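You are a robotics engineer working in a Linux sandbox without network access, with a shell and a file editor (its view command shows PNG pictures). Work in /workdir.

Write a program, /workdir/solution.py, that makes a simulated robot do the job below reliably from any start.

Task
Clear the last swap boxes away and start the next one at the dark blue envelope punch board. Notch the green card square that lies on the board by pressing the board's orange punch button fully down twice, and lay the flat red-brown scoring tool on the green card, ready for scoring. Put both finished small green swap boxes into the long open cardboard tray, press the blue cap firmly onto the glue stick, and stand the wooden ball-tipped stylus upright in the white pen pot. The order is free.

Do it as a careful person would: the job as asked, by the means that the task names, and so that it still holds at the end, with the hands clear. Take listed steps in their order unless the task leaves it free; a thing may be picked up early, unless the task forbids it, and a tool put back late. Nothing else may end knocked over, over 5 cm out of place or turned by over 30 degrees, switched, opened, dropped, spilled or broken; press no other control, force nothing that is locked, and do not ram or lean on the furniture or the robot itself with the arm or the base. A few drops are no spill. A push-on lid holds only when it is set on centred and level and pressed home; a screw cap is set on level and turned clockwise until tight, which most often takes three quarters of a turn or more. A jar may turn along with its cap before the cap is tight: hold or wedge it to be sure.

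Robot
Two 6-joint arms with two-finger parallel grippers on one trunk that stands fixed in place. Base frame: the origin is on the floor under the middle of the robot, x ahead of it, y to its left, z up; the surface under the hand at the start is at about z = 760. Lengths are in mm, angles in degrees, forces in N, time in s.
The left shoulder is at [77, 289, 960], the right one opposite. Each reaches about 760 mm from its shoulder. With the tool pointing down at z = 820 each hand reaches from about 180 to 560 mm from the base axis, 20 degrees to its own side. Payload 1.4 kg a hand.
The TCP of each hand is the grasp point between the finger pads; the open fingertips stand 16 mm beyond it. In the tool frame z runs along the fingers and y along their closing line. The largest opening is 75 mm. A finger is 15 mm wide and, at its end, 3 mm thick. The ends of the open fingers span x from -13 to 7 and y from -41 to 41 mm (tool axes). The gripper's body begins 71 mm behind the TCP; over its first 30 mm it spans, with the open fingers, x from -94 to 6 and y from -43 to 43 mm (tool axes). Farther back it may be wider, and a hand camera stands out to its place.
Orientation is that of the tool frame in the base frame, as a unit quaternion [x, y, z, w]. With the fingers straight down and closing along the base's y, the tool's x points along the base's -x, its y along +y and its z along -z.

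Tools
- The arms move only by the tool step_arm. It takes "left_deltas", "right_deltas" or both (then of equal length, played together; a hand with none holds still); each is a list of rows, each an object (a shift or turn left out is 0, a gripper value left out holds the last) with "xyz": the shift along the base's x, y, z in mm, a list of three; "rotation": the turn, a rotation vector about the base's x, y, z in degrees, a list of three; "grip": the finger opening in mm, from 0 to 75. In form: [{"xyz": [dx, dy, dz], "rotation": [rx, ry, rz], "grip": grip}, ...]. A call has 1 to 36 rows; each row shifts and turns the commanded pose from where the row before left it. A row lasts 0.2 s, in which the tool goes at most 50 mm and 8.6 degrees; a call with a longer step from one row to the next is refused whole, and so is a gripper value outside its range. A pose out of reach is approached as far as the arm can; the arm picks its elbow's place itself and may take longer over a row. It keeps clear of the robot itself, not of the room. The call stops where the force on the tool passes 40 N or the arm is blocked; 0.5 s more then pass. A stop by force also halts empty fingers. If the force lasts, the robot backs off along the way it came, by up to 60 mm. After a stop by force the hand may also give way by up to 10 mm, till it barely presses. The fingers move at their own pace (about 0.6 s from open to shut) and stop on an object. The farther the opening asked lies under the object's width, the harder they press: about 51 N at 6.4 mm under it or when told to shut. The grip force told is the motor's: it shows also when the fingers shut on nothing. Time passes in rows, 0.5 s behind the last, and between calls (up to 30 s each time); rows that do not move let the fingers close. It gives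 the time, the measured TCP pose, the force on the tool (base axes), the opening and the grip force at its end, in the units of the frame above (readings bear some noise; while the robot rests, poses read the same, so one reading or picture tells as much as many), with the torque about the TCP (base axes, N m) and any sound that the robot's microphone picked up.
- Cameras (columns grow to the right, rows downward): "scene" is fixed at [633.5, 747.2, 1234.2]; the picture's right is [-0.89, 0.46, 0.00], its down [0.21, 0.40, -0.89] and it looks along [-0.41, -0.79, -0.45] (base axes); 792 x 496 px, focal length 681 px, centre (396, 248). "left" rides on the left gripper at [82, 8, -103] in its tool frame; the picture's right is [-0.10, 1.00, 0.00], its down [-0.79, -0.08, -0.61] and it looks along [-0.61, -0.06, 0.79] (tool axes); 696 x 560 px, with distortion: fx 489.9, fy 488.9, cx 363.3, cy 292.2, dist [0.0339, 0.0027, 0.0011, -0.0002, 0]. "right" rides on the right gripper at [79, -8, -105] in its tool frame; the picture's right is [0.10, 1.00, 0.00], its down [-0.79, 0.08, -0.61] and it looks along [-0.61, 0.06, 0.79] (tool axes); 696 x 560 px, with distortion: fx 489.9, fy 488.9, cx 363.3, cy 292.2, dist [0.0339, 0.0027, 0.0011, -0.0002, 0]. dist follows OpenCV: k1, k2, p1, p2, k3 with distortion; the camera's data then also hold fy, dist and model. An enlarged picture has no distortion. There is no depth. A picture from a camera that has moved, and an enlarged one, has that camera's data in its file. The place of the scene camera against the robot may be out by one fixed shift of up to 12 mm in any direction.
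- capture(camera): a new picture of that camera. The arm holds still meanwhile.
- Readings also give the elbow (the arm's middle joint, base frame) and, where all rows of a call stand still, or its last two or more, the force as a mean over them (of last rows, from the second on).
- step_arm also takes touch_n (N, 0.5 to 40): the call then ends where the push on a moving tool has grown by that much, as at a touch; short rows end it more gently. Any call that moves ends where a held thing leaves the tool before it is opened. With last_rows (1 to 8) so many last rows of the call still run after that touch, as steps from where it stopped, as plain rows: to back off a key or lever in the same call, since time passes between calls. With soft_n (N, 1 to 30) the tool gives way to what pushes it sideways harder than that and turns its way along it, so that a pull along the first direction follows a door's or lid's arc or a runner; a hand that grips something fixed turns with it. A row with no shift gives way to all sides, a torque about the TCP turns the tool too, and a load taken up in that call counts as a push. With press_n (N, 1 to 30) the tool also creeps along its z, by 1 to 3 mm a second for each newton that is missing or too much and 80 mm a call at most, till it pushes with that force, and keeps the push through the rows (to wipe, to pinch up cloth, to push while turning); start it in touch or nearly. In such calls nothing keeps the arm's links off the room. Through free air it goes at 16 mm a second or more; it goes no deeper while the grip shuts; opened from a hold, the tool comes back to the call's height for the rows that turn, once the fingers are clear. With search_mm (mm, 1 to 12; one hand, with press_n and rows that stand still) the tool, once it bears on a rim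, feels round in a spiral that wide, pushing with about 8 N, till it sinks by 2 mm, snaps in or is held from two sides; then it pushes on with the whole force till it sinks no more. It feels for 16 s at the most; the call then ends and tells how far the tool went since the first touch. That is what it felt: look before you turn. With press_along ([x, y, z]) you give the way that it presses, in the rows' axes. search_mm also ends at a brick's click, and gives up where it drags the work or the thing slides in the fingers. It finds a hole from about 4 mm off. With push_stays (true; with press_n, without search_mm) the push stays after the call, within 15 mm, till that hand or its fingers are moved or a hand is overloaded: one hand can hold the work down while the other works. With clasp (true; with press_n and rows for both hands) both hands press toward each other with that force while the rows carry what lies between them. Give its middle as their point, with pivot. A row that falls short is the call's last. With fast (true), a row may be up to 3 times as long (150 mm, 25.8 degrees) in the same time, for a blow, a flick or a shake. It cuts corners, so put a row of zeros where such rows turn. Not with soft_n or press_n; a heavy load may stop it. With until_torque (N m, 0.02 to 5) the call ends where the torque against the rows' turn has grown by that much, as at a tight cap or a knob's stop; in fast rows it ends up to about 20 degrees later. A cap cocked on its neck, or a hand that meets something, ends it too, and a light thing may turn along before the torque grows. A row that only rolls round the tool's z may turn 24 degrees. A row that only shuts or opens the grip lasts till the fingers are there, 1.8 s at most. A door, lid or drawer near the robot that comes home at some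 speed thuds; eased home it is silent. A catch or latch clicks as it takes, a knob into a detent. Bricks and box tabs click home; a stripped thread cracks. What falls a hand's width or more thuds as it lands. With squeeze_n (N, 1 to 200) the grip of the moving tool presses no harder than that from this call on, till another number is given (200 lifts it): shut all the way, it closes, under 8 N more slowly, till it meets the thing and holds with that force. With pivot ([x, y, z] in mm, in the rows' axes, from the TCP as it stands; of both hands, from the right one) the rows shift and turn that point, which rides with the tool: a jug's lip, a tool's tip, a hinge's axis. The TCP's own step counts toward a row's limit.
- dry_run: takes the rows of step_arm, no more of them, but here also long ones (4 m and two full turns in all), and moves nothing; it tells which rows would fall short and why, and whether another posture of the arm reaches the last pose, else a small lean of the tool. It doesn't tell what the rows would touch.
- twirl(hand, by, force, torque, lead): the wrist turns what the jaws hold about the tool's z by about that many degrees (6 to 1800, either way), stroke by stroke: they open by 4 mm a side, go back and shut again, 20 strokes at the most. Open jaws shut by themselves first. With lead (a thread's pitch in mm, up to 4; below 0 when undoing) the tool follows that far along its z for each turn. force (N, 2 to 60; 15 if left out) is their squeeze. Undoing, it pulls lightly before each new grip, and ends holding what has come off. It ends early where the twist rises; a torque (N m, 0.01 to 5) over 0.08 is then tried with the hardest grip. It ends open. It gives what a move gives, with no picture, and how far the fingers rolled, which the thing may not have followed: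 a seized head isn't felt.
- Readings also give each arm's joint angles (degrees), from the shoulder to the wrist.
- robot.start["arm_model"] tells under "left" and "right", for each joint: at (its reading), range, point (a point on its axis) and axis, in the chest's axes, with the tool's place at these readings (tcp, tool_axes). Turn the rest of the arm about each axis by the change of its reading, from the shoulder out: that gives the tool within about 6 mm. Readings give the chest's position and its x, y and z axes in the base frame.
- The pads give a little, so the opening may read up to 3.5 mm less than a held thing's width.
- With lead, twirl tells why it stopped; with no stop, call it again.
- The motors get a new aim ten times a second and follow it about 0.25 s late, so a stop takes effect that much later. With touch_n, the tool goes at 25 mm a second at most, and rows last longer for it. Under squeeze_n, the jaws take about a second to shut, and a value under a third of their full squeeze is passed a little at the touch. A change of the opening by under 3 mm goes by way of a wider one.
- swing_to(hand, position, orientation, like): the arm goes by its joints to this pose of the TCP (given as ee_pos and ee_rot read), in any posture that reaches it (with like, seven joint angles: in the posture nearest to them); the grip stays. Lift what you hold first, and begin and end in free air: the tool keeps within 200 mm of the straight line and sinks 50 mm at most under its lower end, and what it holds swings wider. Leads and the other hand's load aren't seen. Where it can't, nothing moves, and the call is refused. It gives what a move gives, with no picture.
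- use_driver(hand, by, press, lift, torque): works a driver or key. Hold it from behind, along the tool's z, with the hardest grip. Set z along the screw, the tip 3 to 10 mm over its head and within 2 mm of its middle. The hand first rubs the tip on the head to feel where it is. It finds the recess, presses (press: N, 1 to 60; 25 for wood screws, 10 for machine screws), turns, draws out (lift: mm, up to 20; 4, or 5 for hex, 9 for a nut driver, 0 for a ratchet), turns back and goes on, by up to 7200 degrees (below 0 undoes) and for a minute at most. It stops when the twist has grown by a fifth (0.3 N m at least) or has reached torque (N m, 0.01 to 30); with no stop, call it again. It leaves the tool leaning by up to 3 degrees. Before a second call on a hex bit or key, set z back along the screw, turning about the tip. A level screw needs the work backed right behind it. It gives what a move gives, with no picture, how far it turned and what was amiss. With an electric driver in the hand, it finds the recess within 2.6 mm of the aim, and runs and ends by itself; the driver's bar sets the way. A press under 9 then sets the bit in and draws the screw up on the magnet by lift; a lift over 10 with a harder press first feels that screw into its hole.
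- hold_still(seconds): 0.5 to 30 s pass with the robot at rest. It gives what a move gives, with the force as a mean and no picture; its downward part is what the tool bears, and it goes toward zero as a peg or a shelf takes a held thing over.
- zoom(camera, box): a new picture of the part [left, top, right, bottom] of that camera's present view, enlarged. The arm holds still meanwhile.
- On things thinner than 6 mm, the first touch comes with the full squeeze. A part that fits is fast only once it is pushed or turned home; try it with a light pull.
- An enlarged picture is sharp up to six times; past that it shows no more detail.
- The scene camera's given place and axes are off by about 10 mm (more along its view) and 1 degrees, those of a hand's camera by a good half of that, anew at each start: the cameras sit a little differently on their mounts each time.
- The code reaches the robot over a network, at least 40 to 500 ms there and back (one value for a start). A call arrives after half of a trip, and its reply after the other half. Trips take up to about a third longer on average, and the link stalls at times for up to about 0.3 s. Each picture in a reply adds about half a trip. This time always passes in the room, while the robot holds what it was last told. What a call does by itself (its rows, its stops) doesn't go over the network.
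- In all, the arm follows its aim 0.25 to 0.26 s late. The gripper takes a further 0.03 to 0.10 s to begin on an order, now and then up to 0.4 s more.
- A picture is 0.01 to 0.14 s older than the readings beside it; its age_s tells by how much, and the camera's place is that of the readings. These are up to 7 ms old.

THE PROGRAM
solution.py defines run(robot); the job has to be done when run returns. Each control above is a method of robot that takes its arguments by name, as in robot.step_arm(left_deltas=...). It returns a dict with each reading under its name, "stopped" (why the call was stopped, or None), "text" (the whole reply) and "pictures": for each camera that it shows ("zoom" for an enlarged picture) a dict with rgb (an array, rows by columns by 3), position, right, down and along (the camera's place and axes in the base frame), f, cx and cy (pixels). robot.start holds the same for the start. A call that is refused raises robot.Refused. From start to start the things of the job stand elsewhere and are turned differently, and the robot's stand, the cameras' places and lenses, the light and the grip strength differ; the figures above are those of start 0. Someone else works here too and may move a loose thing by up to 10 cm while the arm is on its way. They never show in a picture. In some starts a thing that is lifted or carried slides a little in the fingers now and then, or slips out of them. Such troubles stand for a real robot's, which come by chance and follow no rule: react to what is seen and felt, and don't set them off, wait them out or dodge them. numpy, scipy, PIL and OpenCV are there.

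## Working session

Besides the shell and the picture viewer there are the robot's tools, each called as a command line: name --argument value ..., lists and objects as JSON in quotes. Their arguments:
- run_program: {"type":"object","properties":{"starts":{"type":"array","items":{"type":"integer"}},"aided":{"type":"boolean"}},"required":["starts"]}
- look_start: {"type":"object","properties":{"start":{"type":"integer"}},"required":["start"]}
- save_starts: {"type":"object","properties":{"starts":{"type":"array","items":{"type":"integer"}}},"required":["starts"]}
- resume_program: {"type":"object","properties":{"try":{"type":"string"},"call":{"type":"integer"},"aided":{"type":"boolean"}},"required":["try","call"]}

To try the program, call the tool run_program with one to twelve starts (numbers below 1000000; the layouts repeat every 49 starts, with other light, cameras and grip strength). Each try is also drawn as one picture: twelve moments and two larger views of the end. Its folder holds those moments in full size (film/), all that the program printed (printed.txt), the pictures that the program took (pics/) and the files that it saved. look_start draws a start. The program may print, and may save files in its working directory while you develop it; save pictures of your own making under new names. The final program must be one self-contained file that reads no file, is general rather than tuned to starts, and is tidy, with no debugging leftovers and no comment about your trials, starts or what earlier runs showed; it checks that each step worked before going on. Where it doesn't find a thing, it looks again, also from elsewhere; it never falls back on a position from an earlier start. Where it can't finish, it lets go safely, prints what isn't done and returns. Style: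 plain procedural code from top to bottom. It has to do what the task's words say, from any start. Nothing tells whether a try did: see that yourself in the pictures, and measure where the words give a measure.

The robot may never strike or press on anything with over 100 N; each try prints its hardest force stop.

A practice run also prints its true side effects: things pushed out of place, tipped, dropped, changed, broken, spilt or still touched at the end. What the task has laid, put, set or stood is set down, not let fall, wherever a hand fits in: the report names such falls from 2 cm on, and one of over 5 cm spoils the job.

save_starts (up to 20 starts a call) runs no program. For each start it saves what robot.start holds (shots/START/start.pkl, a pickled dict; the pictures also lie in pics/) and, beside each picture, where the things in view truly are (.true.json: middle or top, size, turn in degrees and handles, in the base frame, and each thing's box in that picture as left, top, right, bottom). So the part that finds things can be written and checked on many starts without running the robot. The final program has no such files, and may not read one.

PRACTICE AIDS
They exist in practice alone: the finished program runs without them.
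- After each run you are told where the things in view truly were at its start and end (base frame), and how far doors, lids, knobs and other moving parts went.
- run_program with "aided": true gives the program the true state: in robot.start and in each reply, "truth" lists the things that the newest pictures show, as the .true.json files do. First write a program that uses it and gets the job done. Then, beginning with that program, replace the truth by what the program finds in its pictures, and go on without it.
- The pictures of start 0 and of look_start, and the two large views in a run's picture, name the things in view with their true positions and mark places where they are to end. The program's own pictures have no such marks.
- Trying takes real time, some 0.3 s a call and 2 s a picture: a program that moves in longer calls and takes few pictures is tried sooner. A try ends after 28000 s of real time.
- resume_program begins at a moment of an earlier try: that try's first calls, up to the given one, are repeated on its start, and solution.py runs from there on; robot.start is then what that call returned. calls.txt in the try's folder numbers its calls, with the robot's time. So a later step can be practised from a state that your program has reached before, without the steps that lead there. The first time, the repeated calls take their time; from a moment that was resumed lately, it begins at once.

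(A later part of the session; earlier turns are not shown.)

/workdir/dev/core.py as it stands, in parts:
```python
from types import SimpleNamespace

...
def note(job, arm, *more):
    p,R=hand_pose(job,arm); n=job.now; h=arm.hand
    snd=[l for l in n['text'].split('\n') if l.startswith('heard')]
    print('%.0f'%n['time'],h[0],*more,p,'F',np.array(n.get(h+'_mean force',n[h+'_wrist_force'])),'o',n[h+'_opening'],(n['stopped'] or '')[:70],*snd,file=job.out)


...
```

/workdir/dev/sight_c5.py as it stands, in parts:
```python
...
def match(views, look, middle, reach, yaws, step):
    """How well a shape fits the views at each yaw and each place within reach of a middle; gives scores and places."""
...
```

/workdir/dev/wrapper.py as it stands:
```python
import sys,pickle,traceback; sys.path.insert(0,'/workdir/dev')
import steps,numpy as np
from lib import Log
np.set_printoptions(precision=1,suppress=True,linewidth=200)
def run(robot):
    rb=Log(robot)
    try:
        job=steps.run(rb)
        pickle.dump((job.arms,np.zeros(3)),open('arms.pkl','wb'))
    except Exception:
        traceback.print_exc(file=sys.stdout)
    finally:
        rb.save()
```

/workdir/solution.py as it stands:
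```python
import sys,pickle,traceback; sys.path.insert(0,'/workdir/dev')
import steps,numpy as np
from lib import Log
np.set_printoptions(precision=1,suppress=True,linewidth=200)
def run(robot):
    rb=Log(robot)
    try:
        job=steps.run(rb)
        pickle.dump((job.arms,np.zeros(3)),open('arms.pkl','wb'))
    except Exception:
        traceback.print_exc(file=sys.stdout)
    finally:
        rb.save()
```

```bash
cd /workdir && cat dev/steps.py
```

```text
from itertools import chain
from core import *
from sight import *


# ---------------------------------------------------------------- ways to take things and to set them down

ROUND = np.arange(0, 360, 10.0)
AHEAD = np.array([1.0, 0.0, 0.0])
SPARE = 16.0


def tips_at(along, yaw, tilt, roll, aside, width, gap, depth, liking=0.0):
    """Grips with the fingertips a gap above a thing's foot, and the pads, at that depth beyond the TCP, over its axis."""
    axes = attitude(yaw, tilt, roll)
    pads = apply(axes, np.array([-2.0, 0.0, depth])) * [1, 1, 0]
    place = np.outer(along, AHEAD) - pads + np.outer(gap + 0.7 + np.abs(axes[:, 2]) @ [8.6, 10.0, 16.0], UP)
    ways = make_ways(place, yaw, tilt, roll, aside, width + SPARE + 2 * np.abs(aside), liking)
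    return ways[ways[:, OPENING] <= 75]


def width_in(grips):
    """How wide the thing is between the fingers."""
    return grips[..., OPENING] - SPARE - 2 * np.abs(grips[..., ASIDE])


def box_grips():
    """Across either side, also askew, since the box turns square to the fingers as they shut."""
    side, skew, tilt, aside = combinations(ROUND[::9], [-30, -20, -10, 0, 10, 20, 30], np.arange(0, 49, 4.0), [-8, 0, 8])
    width = (np.where(side % 180, 54, 36) + 18 * np.abs(heading(skew)[:, 1])) / heading(skew)[:, 0]
    return tips_at(0 * side, side + skew, tilt, 0, aside, width, 3, 9, -0.25 * np.abs(skew))


def cap_grips():
    return tips_at(*combinations(0, ROUND, np.arange(0, 49, 3.0)), 0, 0, 25.5, 9, 7)


def low_enough(grips):
    """Leave out grips on a thin thing whose higher fingertip would pass over it."""
    rise = (grips[:, OPENING] - SPARE) * np.abs(heading(grips[:, ROLL])[:, 1])
    return grips[(grips[:, ASIDE] * grips[:, ROLL] >= 0) | (rise <= 3)]


def stylus_grips():
    along, yaw, tilt, *rest = combinations([-34, 0, 28], [0, 180], np.arange(-18, 19, 6.0), *[[-14, -7, 0, 7, 14]] * 2)
    return low_enough(tips_at(along, yaw, tilt, *rest, 7, 0, 11, -3.0 * (along > 0) - 0.15 * np.maximum(tilt, 0)))


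def tool_grips():
    along, *rest = combinations([-28, -5, 15], [0, 180], np.arange(-20, 21, 5.0), [-5, 0, 5], [-20, -10, 0, 10, 20])
    return low_enough(tips_at(along, *rest, 18, 0, 13, -0.15 * np.abs(along + 5)))


def laid(grips, spots, yaws):
    """For each grip, the ways to set the thing down as it lay, at any of the spots and turned by any of the yaws."""
    spot, yaw = combinations(np.arange(len(spots)), yaws)
    grips = grips[:, None]
    places = np.array(spots)[spot] + apply(turn(np.outer(yaw, UP)), grips[..., :3])
    return make_ways(places, (grips[..., YAW] + yaw) % 360, grips[..., TILT], 0, 0, width_in(grips) + SPARE, 0)


def box_drops(job, name, grips):
    """Into either half of the tray, or into the half that the other box has left free."""
    tray, other = job.things["tray"], job.things.get("second box" if name == "first box" else "first box")
    sides = [-np.sign((other.place - tray.place) @ heading(tray.yaw))] if other and in_tray(job, other) else [-1, 1]
    return laid(grips, [(45 * side, 0, 4) for side in sides], ROUND)


def cap_drops(job, name, grips):
    return laid(grips, [CAP_SEAT * UP], ROUND)


def stylus_drops(job, name, grips):
    """With the free end on the pot's floor and the held end leaning a little away from the hand, close to the far rim."""
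    end = np.where(grips[:, :1] > 15, -1, 1)
    foot = apply(np.swapaxes(attitude(*grips[:, YAW:ASIDE].T), 1, 2), 54 * end * AHEAD + 4.5 * UP - grips[:, :3]) * [1, 0, 1]
    yaw, lean, top = combinations(np.arange(5, 360, 15.0), [9.0, 12.0], [25.0, 29.0])
    forwards = end * np.cos(np.radians(grips[:, YAW, None]))
    tilt = grips[:, TILT, None] - (90 - lean) * forwards
    spot = 4 * UP + ((1.7 * lean - top) * forwards)[..., None] * heading(yaw)
    return make_ways(spot - apply(attitude(yaw, tilt), foot.round()[:, None]), yaw, tilt, 0, 0, 19, 0.5 * (top - 29 - lean + 12))


def toward_ruler(job):
    card = job.things["card"]
    return bearing(job.things["button"].place - card.place) - card.yaw


def tool_drops(job, name, grips):
    """Onto the card, more or less along the ruler that bears the button."""
    return laid(grips, [2.5 * UP - 4 * heading(toward_ruler(job))], toward_ruler(job) + np.r_[60:121:10, 240:301:10])


def board_drops(job, name, grips):
    """Onto the board beside the card, where either hand can take the thing anew."""
    ruler = toward_ruler(job)
    spots = [90 * heading(ruler + side) - 12 * heading(ruler) - 0.7 * UP for side in (-90, 90)]
    return laid(grips, spots, ruler + np.r_[-60:61:15, 120:241:15])


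HANDLING = {
    "box": SimpleNamespace(grips=box_grips(), thinnest=30, touch=0, squeeze=20, goal="tray", drops=box_drops, hover=HOVER,
                           load=[(0, 10, 33)], gaze=(0.0, 20.0)),
    "cap": SimpleNamespace(grips=cap_grips(), thinnest=19, touch=0, squeeze=40, goal="stick", drops=cap_drops, hover=45,
                           load=[(0, 14, 19)], gaze=(0.0, 19.0)),
    "stylus": SimpleNamespace(grips=stylus_grips(), thinnest=1.5, touch=9, squeeze=16, goal="pot", drops=stylus_drops, hover=115,
                              load=[(-50, 4, 6), (0, 4, 6), (50, 4, 6)], gaze=(15.0, 16.0)),
    "tool": SimpleNamespace(grips=tool_grips(), thinnest=10, touch=9, squeeze=30, goal="card", drops=tool_drops, hover=HOVER,
                            load=[(-48, 3, 10), (0, 3, 10), (48, 3, 10)], gaze=(17.0, 15.0)),
}


def plan_for(job, name, goal, drops, hover, bonus=0.0):
    """The arm and grip that suit best both where a thing lies and a goal; a bonus may favour some of the drops there."""
    plan = SimpleNamespace(name=name, goal=goal, drops=drops, hover=hover, bonus=bonus, score=-np.inf)
    grips = HANDLING[kind_of(name)].grips
    for arm in job.arms.values():
        scores = rate(job, arm, name, grips, HOVER)
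        good = np.argsort(-scores)[:min(400, np.isfinite(scores).sum())]
        if len(good):
            scores = scores[good] + (rate(job, arm, goal, drops(job, name, grips[good]), hover) + bonus).max(1)
            if scores.max() > plan.score:
                plan.score, plan.arm, plan.grip = scores.max(), arm, grips[good[scores.argmax()]]
    return plan


def best_plan(job, name):
    """Straight to the thing's goal or, if that is awkward, first to a place on the board from which it is easier."""
    how = HANDLING[kind_of(name)]
    plan = plan_for(job, name, how.goal, how.drops, how.hover)
    if plan.score < -3:
        plain = how.grips[~how.grips[:, ROLL:OPENING].any(1)]
        onward = np.vstack([rate(job, arm, "card", board_drops(job, name, plain), HOVER)
                            + rate(job, arm, how.goal, how.drops(job, name, plain), how.hover).max(1, keepdims=True)
                            for arm in job.arms.values()])
        plan = max(plan, plan_for(job, name, "card", board_drops, HOVER, onward.max(0) - 28), key=lambda plan: plan.score)
    if plan.score == -np.inf:
        job.clutter = [(x, y, max(radius - 5, 2), top) for x, y, radius, top in job.clutter]
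        raise Trouble("no hand has room for the " + name)
    return plan


def best_way(job, arm, name, ways, hover, bonus=0.0):
    scores = rate(job, arm, name, ways, hover) + bonus
    if scores.max() == -np.inf:
        raise Trouble("the hand has no room at the " + name)
    return ways[scores.argmax()]


# ---------------------------------------------------------------- taking and setting down

def holds(job, plan):
    return HANDLING[kind_of(plan.name)].thinnest < job.now[plan.arm.hand + "_opening"] < width_in(plan.grip) + 4


def pick(job, name):
    """Take a thing and lift it; gives the plan for it."""
    how = HANDLING[kind_of(name)]
    for _ in range(4):
        locate(job, name, how.goal, "card", "button")
        plan = best_plan(job, name)
        arm = take_turn(job, plan.arm)
        place, axes = stance(job.things[name], plan.grip)
        swing(job, arm, perch(place, axes, HOVER), axes, grip=plan.grip[OPENING], rest=1)
        if still_there(job, arm, name):
            break
    else:
        raise Trouble(f"the {name} does not stay in its place")
    place, axes = stance(job.things[name], plan.grip)
    line(job, arm, place + 28 * UP, axes, rest=1)
    left = sink(job, arm, place, how.touch)
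    note(job, arm, "at", name, left)
    if left > 5:
        raise Trouble(f"the fingers met something on their way down to the {name}")
    if how.touch:
        bear(job, arm, -3 * UP, rows=2)
    if how.touch and plan.grip[ROLL]:
        set_grip(job, arm, width_in(plan.grip) + 6)
        sink(job, arm, place - 2 * UP, how.touch, step=3.0)
        bear(job, arm, -3 * UP, rows=2)
    set_grip(job, arm, 0, squeeze_n=how.squeeze)
    if plan.grip[ASIDE] or plan.grip[LIKING] < -4:
        set_grip(job, arm, job.now[arm.hand + "_opening"] + 8)
        set_grip(job, arm, 0)
    note(job, arm, "shut", name, plan.grip)
    if not holds(job, plan):
        raise Trouble("the fingers missed the " + name)
    plan.origin, plan.pose, plan.gaze, job.held = job.things.pop(name), hand_pose(job, arm), how.gaze, plan
    place, axes = plan.pose
    plan.foot = (plan.origin.place - place) @ axes * [1, 0, 1]
    yaw, tilt = plan.grip[YAW:ROLL]
    plan.grip = make_ways(-attitude(yaw, tilt) @ plan.foot, yaw, tilt, 0, 0, width_in(plan.grip) + SPARE, 0)
    arm.load = np.array([(*(placed(x * AHEAD + z * UP, plan.origin) - place) @ axes * [1, 0, 1], radius) for x, z, radius in how.load])
    lift(job, arm, HOVER)
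    return plan


def bring(job, plan):
    """Look whether the goal is still there and carry the held thing over it; gives the hand's pose to set it down."""
    old, goal = job.things[plan.goal], look_for(job, plan.arm, plan.goal)
    if plan.goal == "tray" and alike(old, goal):
        goal = job.things["tray"] = old
    drops = plan.drops(job, plan.name, plan.grip[None])[0]
    place, axes = stance(goal, best_way(job, plan.arm, plan.goal, drops, plan.hover, plan.bonus))
    swing(job, take_turn(job, plan.arm), place + plan.hover * UP, axes, rest=1)
    if not holds(job, plan):
        raise Trouble(f"the {plan.name} has slipped out")
    return place, axes


def release(job, plan):
    """Open the fingers, note where the thing has been left, and draw the hand back."""
    arm = plan.arm
    place, axes = hand_pose(job, arm)
    set_grip(job, arm, min(75, job.now[arm.hand + "_opening"] + 12))
    job.held, arm.load = None, EMPTY
    yaw = bearing(axes @ plan.pose[1].T @ heading(plan.origin.yaw))
    job.things[plan.name] = job.things["pot"] if plan.goal == "pot" else SimpleNamespace(place=place + axes @ plan.foot, yaw=yaw)
    lift(job, arm, 50, pace=12)


def set_down(job, plan, place, axes):
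    line(job, plan.arm, place + 14 * UP, axes, rest=1)
    left = sink(job, plan.arm, place, 6 if plan.goal == "pot" else 1)
    note(job, plan.arm, "down", left, plan.grip)
    if left > 14:
        raise Trouble(f"the {plan.name} met something on its way down")
    bear(job, plan.arm, -0.5 * UP, rows=2)
    note(job, plan.arm, "eased")
    release(job, plan)
    look_for(job, plan.arm, plan.name)


def move_thing(job, name):
    plan = pick(job, name)
    set_down(job, plan, *bring(job, plan))


# ---------------------------------------------------------------- the cap

CAP_RADIUS, NECK_RADIUS = 12.6, 10.3


def watch_from_the_side(job, holder, target):
    """Bring the other hand to where its camera sees a target across the holder's line of sight."""
    arm = other_arm(job, holder)
    places, axes, _, _, _, far = stations(job, arm, target, np.arange(230, 420, 30.0))
    sights = (target - places - axes @ arm.eye) / far[:, None]
    across = np.abs(sights @ hand_pose(job, holder)[1][:, 1])
    best = np.argmax(across - 0.001 * far)
    swing(job, arm, places[best], axes[best], rest=1, grip=75)
    note(job, arm, "side", across[best], far[best], sights[best])


def upright_axis(views, middle, radius, heights):
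    """Where an upright cylinder near that middle stands, from its outline at these heights in two pictures."""
    for reach in (6.0, 2.0):
        steps, normals, offsets = np.arange(-reach, reach, 0.05), [], []
        for view in views:
            across, edges = heading(bearing(middle - view.place) + 90), 1.0
            for side in (-radius, radius):
                strip = sample(view.rgb, project(view, middle + (side + steps[:, None]) * across + heights[:, None, None] * UP))
                rise = np.gradient(cv2.GaussianBlur(np.log(strip + 10), (0, 0), 2), axis=1)
                edges *= 0.002 + cv2.GaussianBlur(np.linalg.norm(rise, axis=2), (0, 0), 2 * reach).mean(0)
            normals.append(across)
            offsets.append(steps[np.argmax(edges)])
        middle = middle + np.linalg.solve([*normals, UP], [*offsets, 0])
    return middle


def cap_offset(job, plan):
    """How far the stick's neck stands beside the held cap, from an enlarged picture of each hand."""
    place, axes = hand_pose(job, plan.arm)
    cap, stick = place + axes @ plan.foot, job.things["stick"]
    views = [enlarged(job, arm, (cap + stick.place + 72 * UP) / 2, 30.0) for arm in job.arms.values()]
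    cap = upright_axis(views, cap, CAP_RADIUS, np.linspace(1.5, 6, 20))
    stick.place = upright_axis(views, stick.place, NECK_RADIUS, np.linspace(64, 74, 40))
    note(job, plan.arm, "cap in hand", (cap - place) @ axes, plan.foot, "cap", cap, "stick", stick.place)
    return (stick.place - cap) * [1, 1, 0]


def fit_cap(job, name):
    """Lower the cap over the stick's neck, aiming anew where it lands on the rim, and press it till it snaps home."""
    plan = pick(job, name)
    arm, (seat, axes) = plan.arm, bring(job, plan)
    if plan.goal != "stick":
        return set_down(job, plan, seat, axes)
    stick = job.things["stick"]
    watch_from_the_side(job, arm, stick.place + 80 * UP)
    if not sighted(job, snap(job, other_arm(job, arm)), "stick"):
        raise Trouble("the glue stick is no longer under the cap")
    job.things["stick"], job.heard = stick, ""
    for _ in range(12):
        line(job, arm, seat + 36 * UP, axes, pace=10, rest=1)
        offset = cap_offset(job, plan)
        seat[:2] = (hand_pose(job, arm)[0] + offset)[:2]
        if np.linalg.norm(offset) < 5:
            sink(job, arm, seat + 23 * UP)
            note(job, arm, "aim", hand_pose(job, arm)[0] - seat)
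            push(job, arm, (seat[2] + 7 - hand_pose(job, arm)[0][2]) * UP, pace=3, rest=1)
            note(job, arm, "peck", hand_pose(job, arm)[0] - seat)
            if hand_pose(job, arm)[0][2] < seat[2] + 13.5:
                break
        line(job, arm, seat + 46 * UP, axes, pace=12)
    else:
        raise Trouble("the cap does not go over the stick's neck")
    sink(job, arm, seat + UP)
    for force in (4, 8, 12, 15, 18, 21, 24, 27, 30):
        if "snap" in job.heard:
            break
        bear(job, arm, 0.5 * (seat - hand_pose(job, arm)[0]) * [1, 1, 0] - force * UP, rest=2)
        note(job, arm, "press", force, hand_pose(job, arm)[0] - seat)
    if "snap" not in job.heard and not -6 < hand_pose(job, arm)[0][2] - seat[2] < 2:
        raise Trouble("the cap does not snap home")
    job.capped = True
    bear(job, arm, -UP)
    note(job, arm, "eased", hand_pose(job, arm)[0] - seat)
    release(job, plan)
    job.things["stick"].place[:2] = job.things[name].place[:2]
    look_for(job, arm, name)


# ---------------------------------------------------------------- the button

def press_button(job, name):
    """Press the button once, harder each time till it clicks home, and let it come up again."""
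    ways = tips_at(*combinations(0, ROUND, 21), 0, 0, -SPARE, 24, 16)
    for _ in range(4):
        arm = take_turn(job, nearest_arm(job, locate(job, name)))
        way = best_way(job, arm, name, ways, HOVER)
        place, axes = stance(job.things[name], way)
        swing(job, arm, perch(place, axes, HOVER), axes, grip=0, rest=1, squeeze_n=200)
        if still_there(job, arm, name):
            break
    else:
        raise Trouble("the button does not stay in its place")
    place, axes = stance(job.things[name], way)
    along = attitude(bearing(place - arm.points[0]), 18.0)[:, 2]
    line(job, arm, place + 14 * UP, axes, rest=1)
    sink(job, arm, place, 8)
    note(job, arm, "on button")
    job.heard = ""
    for force in (27, 32, 36, 39, 42, 45, 49):
        try:
            bear(job, arm, force * along, rest=4)
        except Trouble:
            pass
        pressed = "click" in job.heard
        note(job, arm, "press", force)
        if pressed:
            break
    job.presses += pressed
    bear(job, arm, 0 * along)
    line(job, arm, place + 30 * UP, axes)
    if not pressed:
        raise Trouble("the button did not click")


# ---------------------------------------------------------------- the job

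UNEXPLORED = [(400, 0, 1000, TABLE + 100)]
CHORES = {"button": (press_button, "the card is not notched twice"),
          "first box": (move_thing, "a swap box is not in the tray"),
          "second box": (move_thing, "a swap box is not in the tray"),
          "cap": (fit_cap, "the cap is not on the glue stick"),
          "stylus": (move_thing, "the stylus is not in the pen pot"),
          "tool": (move_thing, "the scoring tool is not on the card")}


def is_done(job, name):
    thing, kind = job.things.get(name), kind_of(name)
    if kind == "button":
        return job.presses >= 2
    goal = job.things.get(HANDLING[kind].goal)
    if not thing or not goal:
        return False
    if kind == "box":
        return in_tray(job, thing)
    return np.linalg.norm((thing.place - goal.place)[:2]) < 20 and (kind != "cap" or job.capped)


def recover(job):
    """After a step has failed: put a held thing back where it was, and lift the hand clear."""
    arm, plan = job.busy, job.held
    if plan and not holds(job, plan):
        job.held, arm.load = None, EMPTY
    elif plan:
        arm = take_turn(job, plan.arm)
        lift(job, arm, 50)
        swing(job, arm, plan.pose[0] + HOVER * UP, plan.pose[1])
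        plan.goal = None
        return set_down(job, plan, *plan.pose)
    if hand_pose(job, arm)[0][2] < TABLE + 110:
        lift(job, arm, 50, grip=min(75, job.now[arm.hand + "_opening"] + 10))


def attempt(job, step, *arguments, **options):
    """Whether a step goes through."""
    try:
        step(job, *arguments, **options)
    except (Trouble, job.robot.Refused) as trouble:
        print(f"{step.__name__.replace('_', ' ')}: {trouble}")
        note(job, job.busy, "TROUBLE", step.__name__, [a for a in arguments if isinstance(a, str)], trouble)
        return False
    return True


def work(job, name):
    """Do one chore, in several tries if need be; give it up if a thing that it needs is nowhere to be found."""
    needs = ["card", "button"] + ([] if name == "button" else [name, HANDLING[kind_of(name)].goal])
    for _ in range(5):
        if is_done(job, name) or not attempt(job, locate, *needs) or is_done(job, name):
            return
        if not attempt(job, CHORES[name][0], name):
            any(attempt(job, recover) for _ in range(3))


def first_view_of_card(job, arm):
    """Have a hand look at green patches, in the first pictures or else round the table, till it sees the whole card."""
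    start = job.robot.start
    first = (make_view(picture, job.arms.get(camera), start) for camera, picture in sorted(start["pictures"].items()))
    for hint in chain(first, look_round(job)):
        outline = card_outline(hint)
        if outline is not None and card_sighting(view := look_at(job, arm, on_level(hint, outline * 1.0, CARD_TOP).mean(0), 390)):
            return view
    raise Trouble("the card cannot be found")


def calibrate_arms(job):
    """Have each hand look at the card from many sides, and find from that how far the arms' readings are out."""
    views, been = {hand: [] for hand in HANDS}, {hand: [] for hand in HANDS}
    for _ in range(2):
        for hand, arm in job.arms.items():
            if not card_sightings(views[hand]):
                views[hand].append(first_view_of_card(job, arm))
                been[hand].append(joints_now(job, arm))
            seen = card_sightings(views[hand])
            for pose in card_stations(job, arm, seen[0].middle, been[hand], 9 - len(seen)):
                if attempt(job, swing, take_turn(job, arm), *pose, rest=1):
                    views[hand].append(snap(job, arm))
        sightings = [card_sightings(views[hand]) for hand in HANDS]
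        calibrate(sightings)
    if min(map(len, sightings)) < 5:
        raise Trouble("the hand cameras see too little of the card")
    note(job, arm, "calibrated", [len(seen) for seen in sightings], [(a.offsets, a.mount, a.foot) for a in job.arms.values()])


def run(robot):
    arms = {hand: make_arm(robot.start, hand) for hand in HANDS}
    job = SimpleNamespace(robot=robot, now=robot.start, arms=arms, busy=arms["left"], held=None, things={}, clutter=UNEXPLORED,
                          presses=0, capped=False, heard="")
    job.out = open("out.txt", "w", buffering=1)
    if any(attempt(job, calibrate_arms) for _ in range(3)):
        attempt(job, survey)
        for _ in range(2):
            for name in CHORES:
                work(job, name)
            if attempt(job, survey) and all(is_done(job, name) for name in CHORES):
                break
    attempt(job, park, job.busy)
    for name, (_, lack) in CHORES.items():
        if not is_done(job, name):
            print("Not done:", lack)
    return job
```

```bash
cd /workdir && cat > dev/build.py <<'EOF'
"""Concatenate core, sight and steps into one tidy file: python dev/build.py OUT"""
import re,sys
core,sight,steps=[open(f'/workdir/dev/{n}.py').read() for n in ('core','sight','steps')]
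head=open('/workdir/dev/head.txt').read()
core=core.replace('from types import SimpleNamespace','from itertools import chain\nfrom types import SimpleNamespace')
core=re.sub(r'def note\(job, arm, \*more\):\n(    .*\n)+\n\n','',core)
sight=sight.replace('from core import *\n','')
steps=re.sub(r'^from .*\n','',steps,flags=re.M)
text=head+core.rstrip()+'\n\n\n'+sight.strip()+'\n\n\n'+steps.strip()+'\n'
text=''.join(l for l in text.splitlines(True) if not re.match(r"\s*(note\(|print\('cal'|job\.out =|return job$)",l))
assert 'note(' not in text and 'job.out' not in text
compile(text,'solution.py','exec')
open(sys.argv[1],'w').write(text)
print(len(text.splitlines()),'lines')
EOF
cat > dev/head.txt <<'EOF'
"""Swap-box craft table: notch the card, lay out the scoring tool, and clear boxes, glue stick and stylus away.

The arms' readings are first calibrated on the green card. The hand cameras then survey the table, and each chore is
planned, done and looked at again; what has not worked is tried anew.
"""
EOF
python dev/build.py dev/final.py && python -m pyflakes dev/final.py 2>&1 | head; grep -n "^def note\|print(" dev/final.py; cp dev/final.py solution.py
```

```text
1425 lines
python3.13: No module named pyflakes
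1367:        print(f"{step.__name__.replace('_', ' ')}: {trouble}")
1425:            print("Not done:", lack)
```

run_program --starts '[58,125]'

```text
start 58: the program ran to its end; ended at 600 s after 331 calls; force stops 0; side effects: none; picture: runs/045_start58/film.png
truly, at the start (base frame, mm): orange punch button middle [399.0, 50.0, 787.0], slid to -0.0 (shut 0.0, open 8.0); swap box middle [549.0, 215.0, 773.0], turned -90.0 degrees; cardboard tray top [373.0, 297.0, 764.0], turned -91.0 degrees; swap box middle [549.0, 125.0, 773.0], turned -90.0 degrees; glue stick middle [549.0, 15.0, 804.0], turned -90.0 degrees; scoring tool middle [340.0, -168.0, 763.0], turned 104.0 degrees; card square middle [335.0, 50.0, 768.0]; ball stylus middle [474.0, -328.0, 764.0], turned 95.0 degrees; pen pot top [439.0, -183.0, 764.0], turned 90.0 degrees; pen pot middle [439.0, -183.0, 809.0], turned 90.0 degrees; envelope punch board middle [341.0, 49.0, 771.0], turned -90.0 degrees; cardboard tray middle [373.0, 297.0, 774.0], turned -91.0 degrees; glue stick cap middle [550.0, -70.0, 778.0], turned -90.0 degrees; circle punch lever middle [547.0, -276.0, 802.0], turned to -0.0 degrees (shut 0.0, open 7.0); circle punch middle [553.0, -275.0, 775.0], turned -86.0 degrees; heart punch lever middle [554.0, -385.0, 803.0], turned to -0.0 degrees (shut 0.0, open 7.0)
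truly, at the end (base frame, mm): swap box middle [372.0, 255.0, 773.0], turned 169.0 degrees; cardboard tray top [373.0, 297.0, 764.0], turned -91.0 degrees; swap box middle [375.0, 344.0, 773.0], turned -40.0 degrees; glue stick middle [550.0, 15.0, 804.0], turned -90.0 degrees; card square middle [330.0, 53.0, 768.0]; ball stylus middle [456.0, -205.0, 817.0], turned 135.0 degrees; pen pot top [441.0, -186.0, 764.0], turned 90.0 degrees; cardboard tray middle [373.0, 297.0, 774.0], turned -91.0 degrees; flower embosser lever middle [563.0, -501.0, 808.0], turned to -0.0 degrees (shut 0.0, open 7.0); chipboard tag middle [525.0, -630.0, 761.0], turned -87.0 degrees; heart punch lever middle [554.0, -385.0, 803.0], turned to -0.0 degrees (shut 0.0, open 7.0); flower embosser middle [563.0, -501.0, 775.0], turned -88.0 degrees
truly, parts that move: orange punch button slides from 0 (shut) to 8 (open) mm: -0 at the start, -0 to 8 on the way, -0 at the end; circle punch lever turns from 0 (shut) to 7 (open) degrees: -0 at the start, -0 to -0 on the way, -0 at the end; heart punch lever turns from 0 (shut) to 7 (open) degrees: -0 at the start, -0 to -0 on the way, -0 at the end; flower embosser lever turns from 0 (shut) to 7 (open) degrees: -0 at the start, -0 to -0 on the way, -0 at the end; kitchen scale tare button slides from 0 (shut) to 2 (open) mm: -0 at the start, -0 to -0 on the way, -0 at the end

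start 125: the program ran to its end; ended at 563 s after 315 calls; force stops 0; side effects: none; picture: runs/045_start125/film.png
truly, at the start (base frame, mm): orange punch button middle [449.0, 0.0, 787.0], slid to -0.0 (shut 0.0, open 8.0); swap box middle [599.0, 165.0, 773.0], turned -90.0 degrees; cardboard tray top [337.0, 250.0, 764.0], turned -154.0 degrees; swap box middle [599.0, 75.0, 773.0], turned -90.0 degrees; glue stick middle [599.0, -35.0, 804.0], turned -90.0 degrees; scoring tool middle [376.0, -238.0, 763.0], turned -56.0 degrees; card square middle [385.0, 0.0, 768.0]; ball stylus middle [418.0, -322.0, 764.0], turned 171.0 degrees; pen pot top [483.0, -243.0, 764.0], turned 179.0 degrees; pen pot middle [483.0, -243.0, 809.0], turned 179.0 degrees; envelope punch board middle [391.0, -1.0, 771.0], turned -90.0 degrees; cardboard tray middle [337.0, 250.0, 774.0], turned -154.0 degrees; glue stick cap middle [600.0, -120.0, 778.0], turned -90.0 degrees; circle punch lever middle [597.0, -326.0, 802.0], turned to -0.0 degrees (shut 0.0, open 7.0); circle punch middle [603.0, -325.0, 775.0], turned -86.0 degrees
truly, at the end (base frame, mm): orange punch button middle [450.0, 0.0, 787.0], slid to -0.0 (shut 0.0, open 8.0); swap box middle [375.0, 275.0, 773.0], turned -104.0 degrees; cardboard tray top [332.0, 251.0, 764.0], turned -154.0 degrees; swap box middle [293.0, 235.0, 773.0], turned 165.0 degrees; glue stick middle [599.0, -35.0, 804.0], turned -90.0 degrees; scoring tool middle [372.0, -4.0, 771.0], turned -108.0 degrees; card square middle [377.0, -3.0, 768.0]; cardboard tray middle [332.0, 251.0, 774.0], turned -154.0 degrees
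truly, parts that move: orange punch button slides from 0 (shut) to 8 (open) mm: -0 at the start, -0 to 8 on the way, -0 at the end; circle punch lever turns from 0 (shut) to 7 (open) degrees: -0 at the start, -0 to -0 on the way, -0 at the end; kitchen scale tare button slides from 0 (shut) to 2 (open) mm: -0 at the start, -0 to -0 on the way, -0 at the end; heart punch lever turns from 0 (shut) to 7 (open) degrees: -0 at the start, -0 to -0 on the way, -0 at the end; flower embosser lever turns from 0 (shut) to 7 (open) degrees: -0 at the start, -0 to -0 on the way, -0 at the end
move thing: the fingers missed the second box
```

View /workdir/runs/045_start58/film.png

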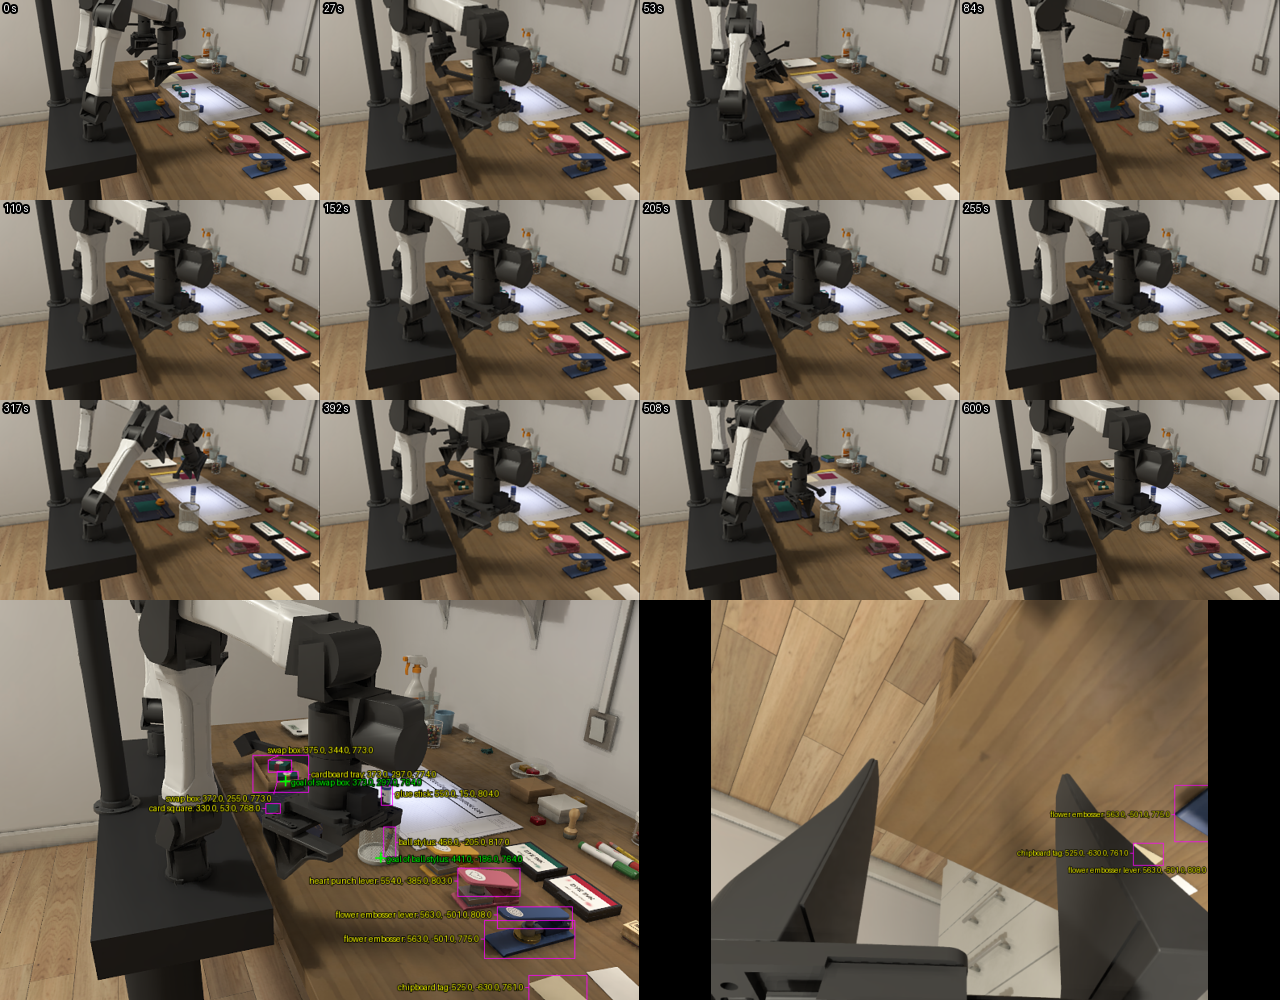

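```bash
cd /workdir && ls runs/045_start58 runs/045_start58/film && cat runs/045_start58/printed.txt runs/045_start125/printed.txt
```

```text
runs/045_start58:
calls.txt
film
film.png
pics
printed.txt
solution.py

runs/045_start58/film:
00_0s.png
01_27s.png
02_53s.png
03_84s.png
04_110s.png
05_152s.png
06_205s.png
07_255s.png
08_317s.png
09_392s.png
10_508s.png
11_600s.png
move thing: the fingers missed the second box
```

```bash
cd /workdir && cp dev/wrapper.py solution.py; for d in runs/03[1-9]* runs/04*; do if [ -f $d/out.txt ]; then n=$(grep -c TROUBLE $d/out.txt); echo "$d $n: $(grep TROUBLE $d/out.txt | sed 's/.*TROUBLE//' | cut -c1-70 | sed 's/\[ *[0-9-].*//' | sort | uniq -c | head -4 | tr '\n' ';' | tr -s ' ')"; fi; done; grep -l -i "slip\|slid " runs/*/calls.txt | head
```

```text
runs/031_start31 4:  1 move_thing ['stylus'] stopped in row 5 (left hand): the held thing le; 2 swing [] the arm fell short of its aim ; 1 swing [] there is no free way for the hand ;
runs/031_start34 5:  1 move_thing ['second box'] stopped in row 9 (left hand): the held thin; 1 move_thing ['tool'] stopped in row 5 (left hand): the held thing left; 2 move_thing ['tool'] the arm fell short of its aim ; 1 swing [] there is no free way for the hand ;
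runs/032_start1 5:  1 move_thing ['second box'] the fingers missed the second box ; 3 move_thing ['stylus'] no hand has room for the stylus ; 1 move_thing ['stylus'] stopped in row 1 (left hand): the held thing le;
runs/032_start14 1:  1 move_thing ['first box'] the fingers missed the first box ;
runs/032_start3 4:  2 move_thing ['stylus'] no hand has room for the stylus ; 2 swing [] there is no free way for the hand ;
runs/032_start31 14:  1 move_thing ['stylus'] the fingers missed the stylus ; 11 move_thing ['stylus'] the stylus cannot be found ; 2 swing [] there is no free way for the hand ;
runs/033_start1 0: 
runs/033_start2 5:  1 move_thing ['second box'] the fingers missed the second box ; 4 move_thing ['stylus'] the stylus does not stay in its place ;
runs/033_start31 1:  1 fit_cap ['cap'] the hand has no room at the stick ;
runs/033_start38 0: 
runs/036_start3 0: 
runs/036_start5 0: 
runs/036_start51 0: 
runs/036_start80 0: 
runs/043_start12 0: 
runs/043_start26 0: 
runs/043_start27 6:  6 move_thing ['stylus'] the fingers met something on their way down to ;
runs/043_start28 0: 
runs/043_start35 1:  1 move_thing ['tool'] the fingers missed the tool ;
runs/043_start54 0: 
runs/044_start76 0: 
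runs/044_start9 5:  5 move_thing ['stylus'] no hand has room for the stylus ;
```

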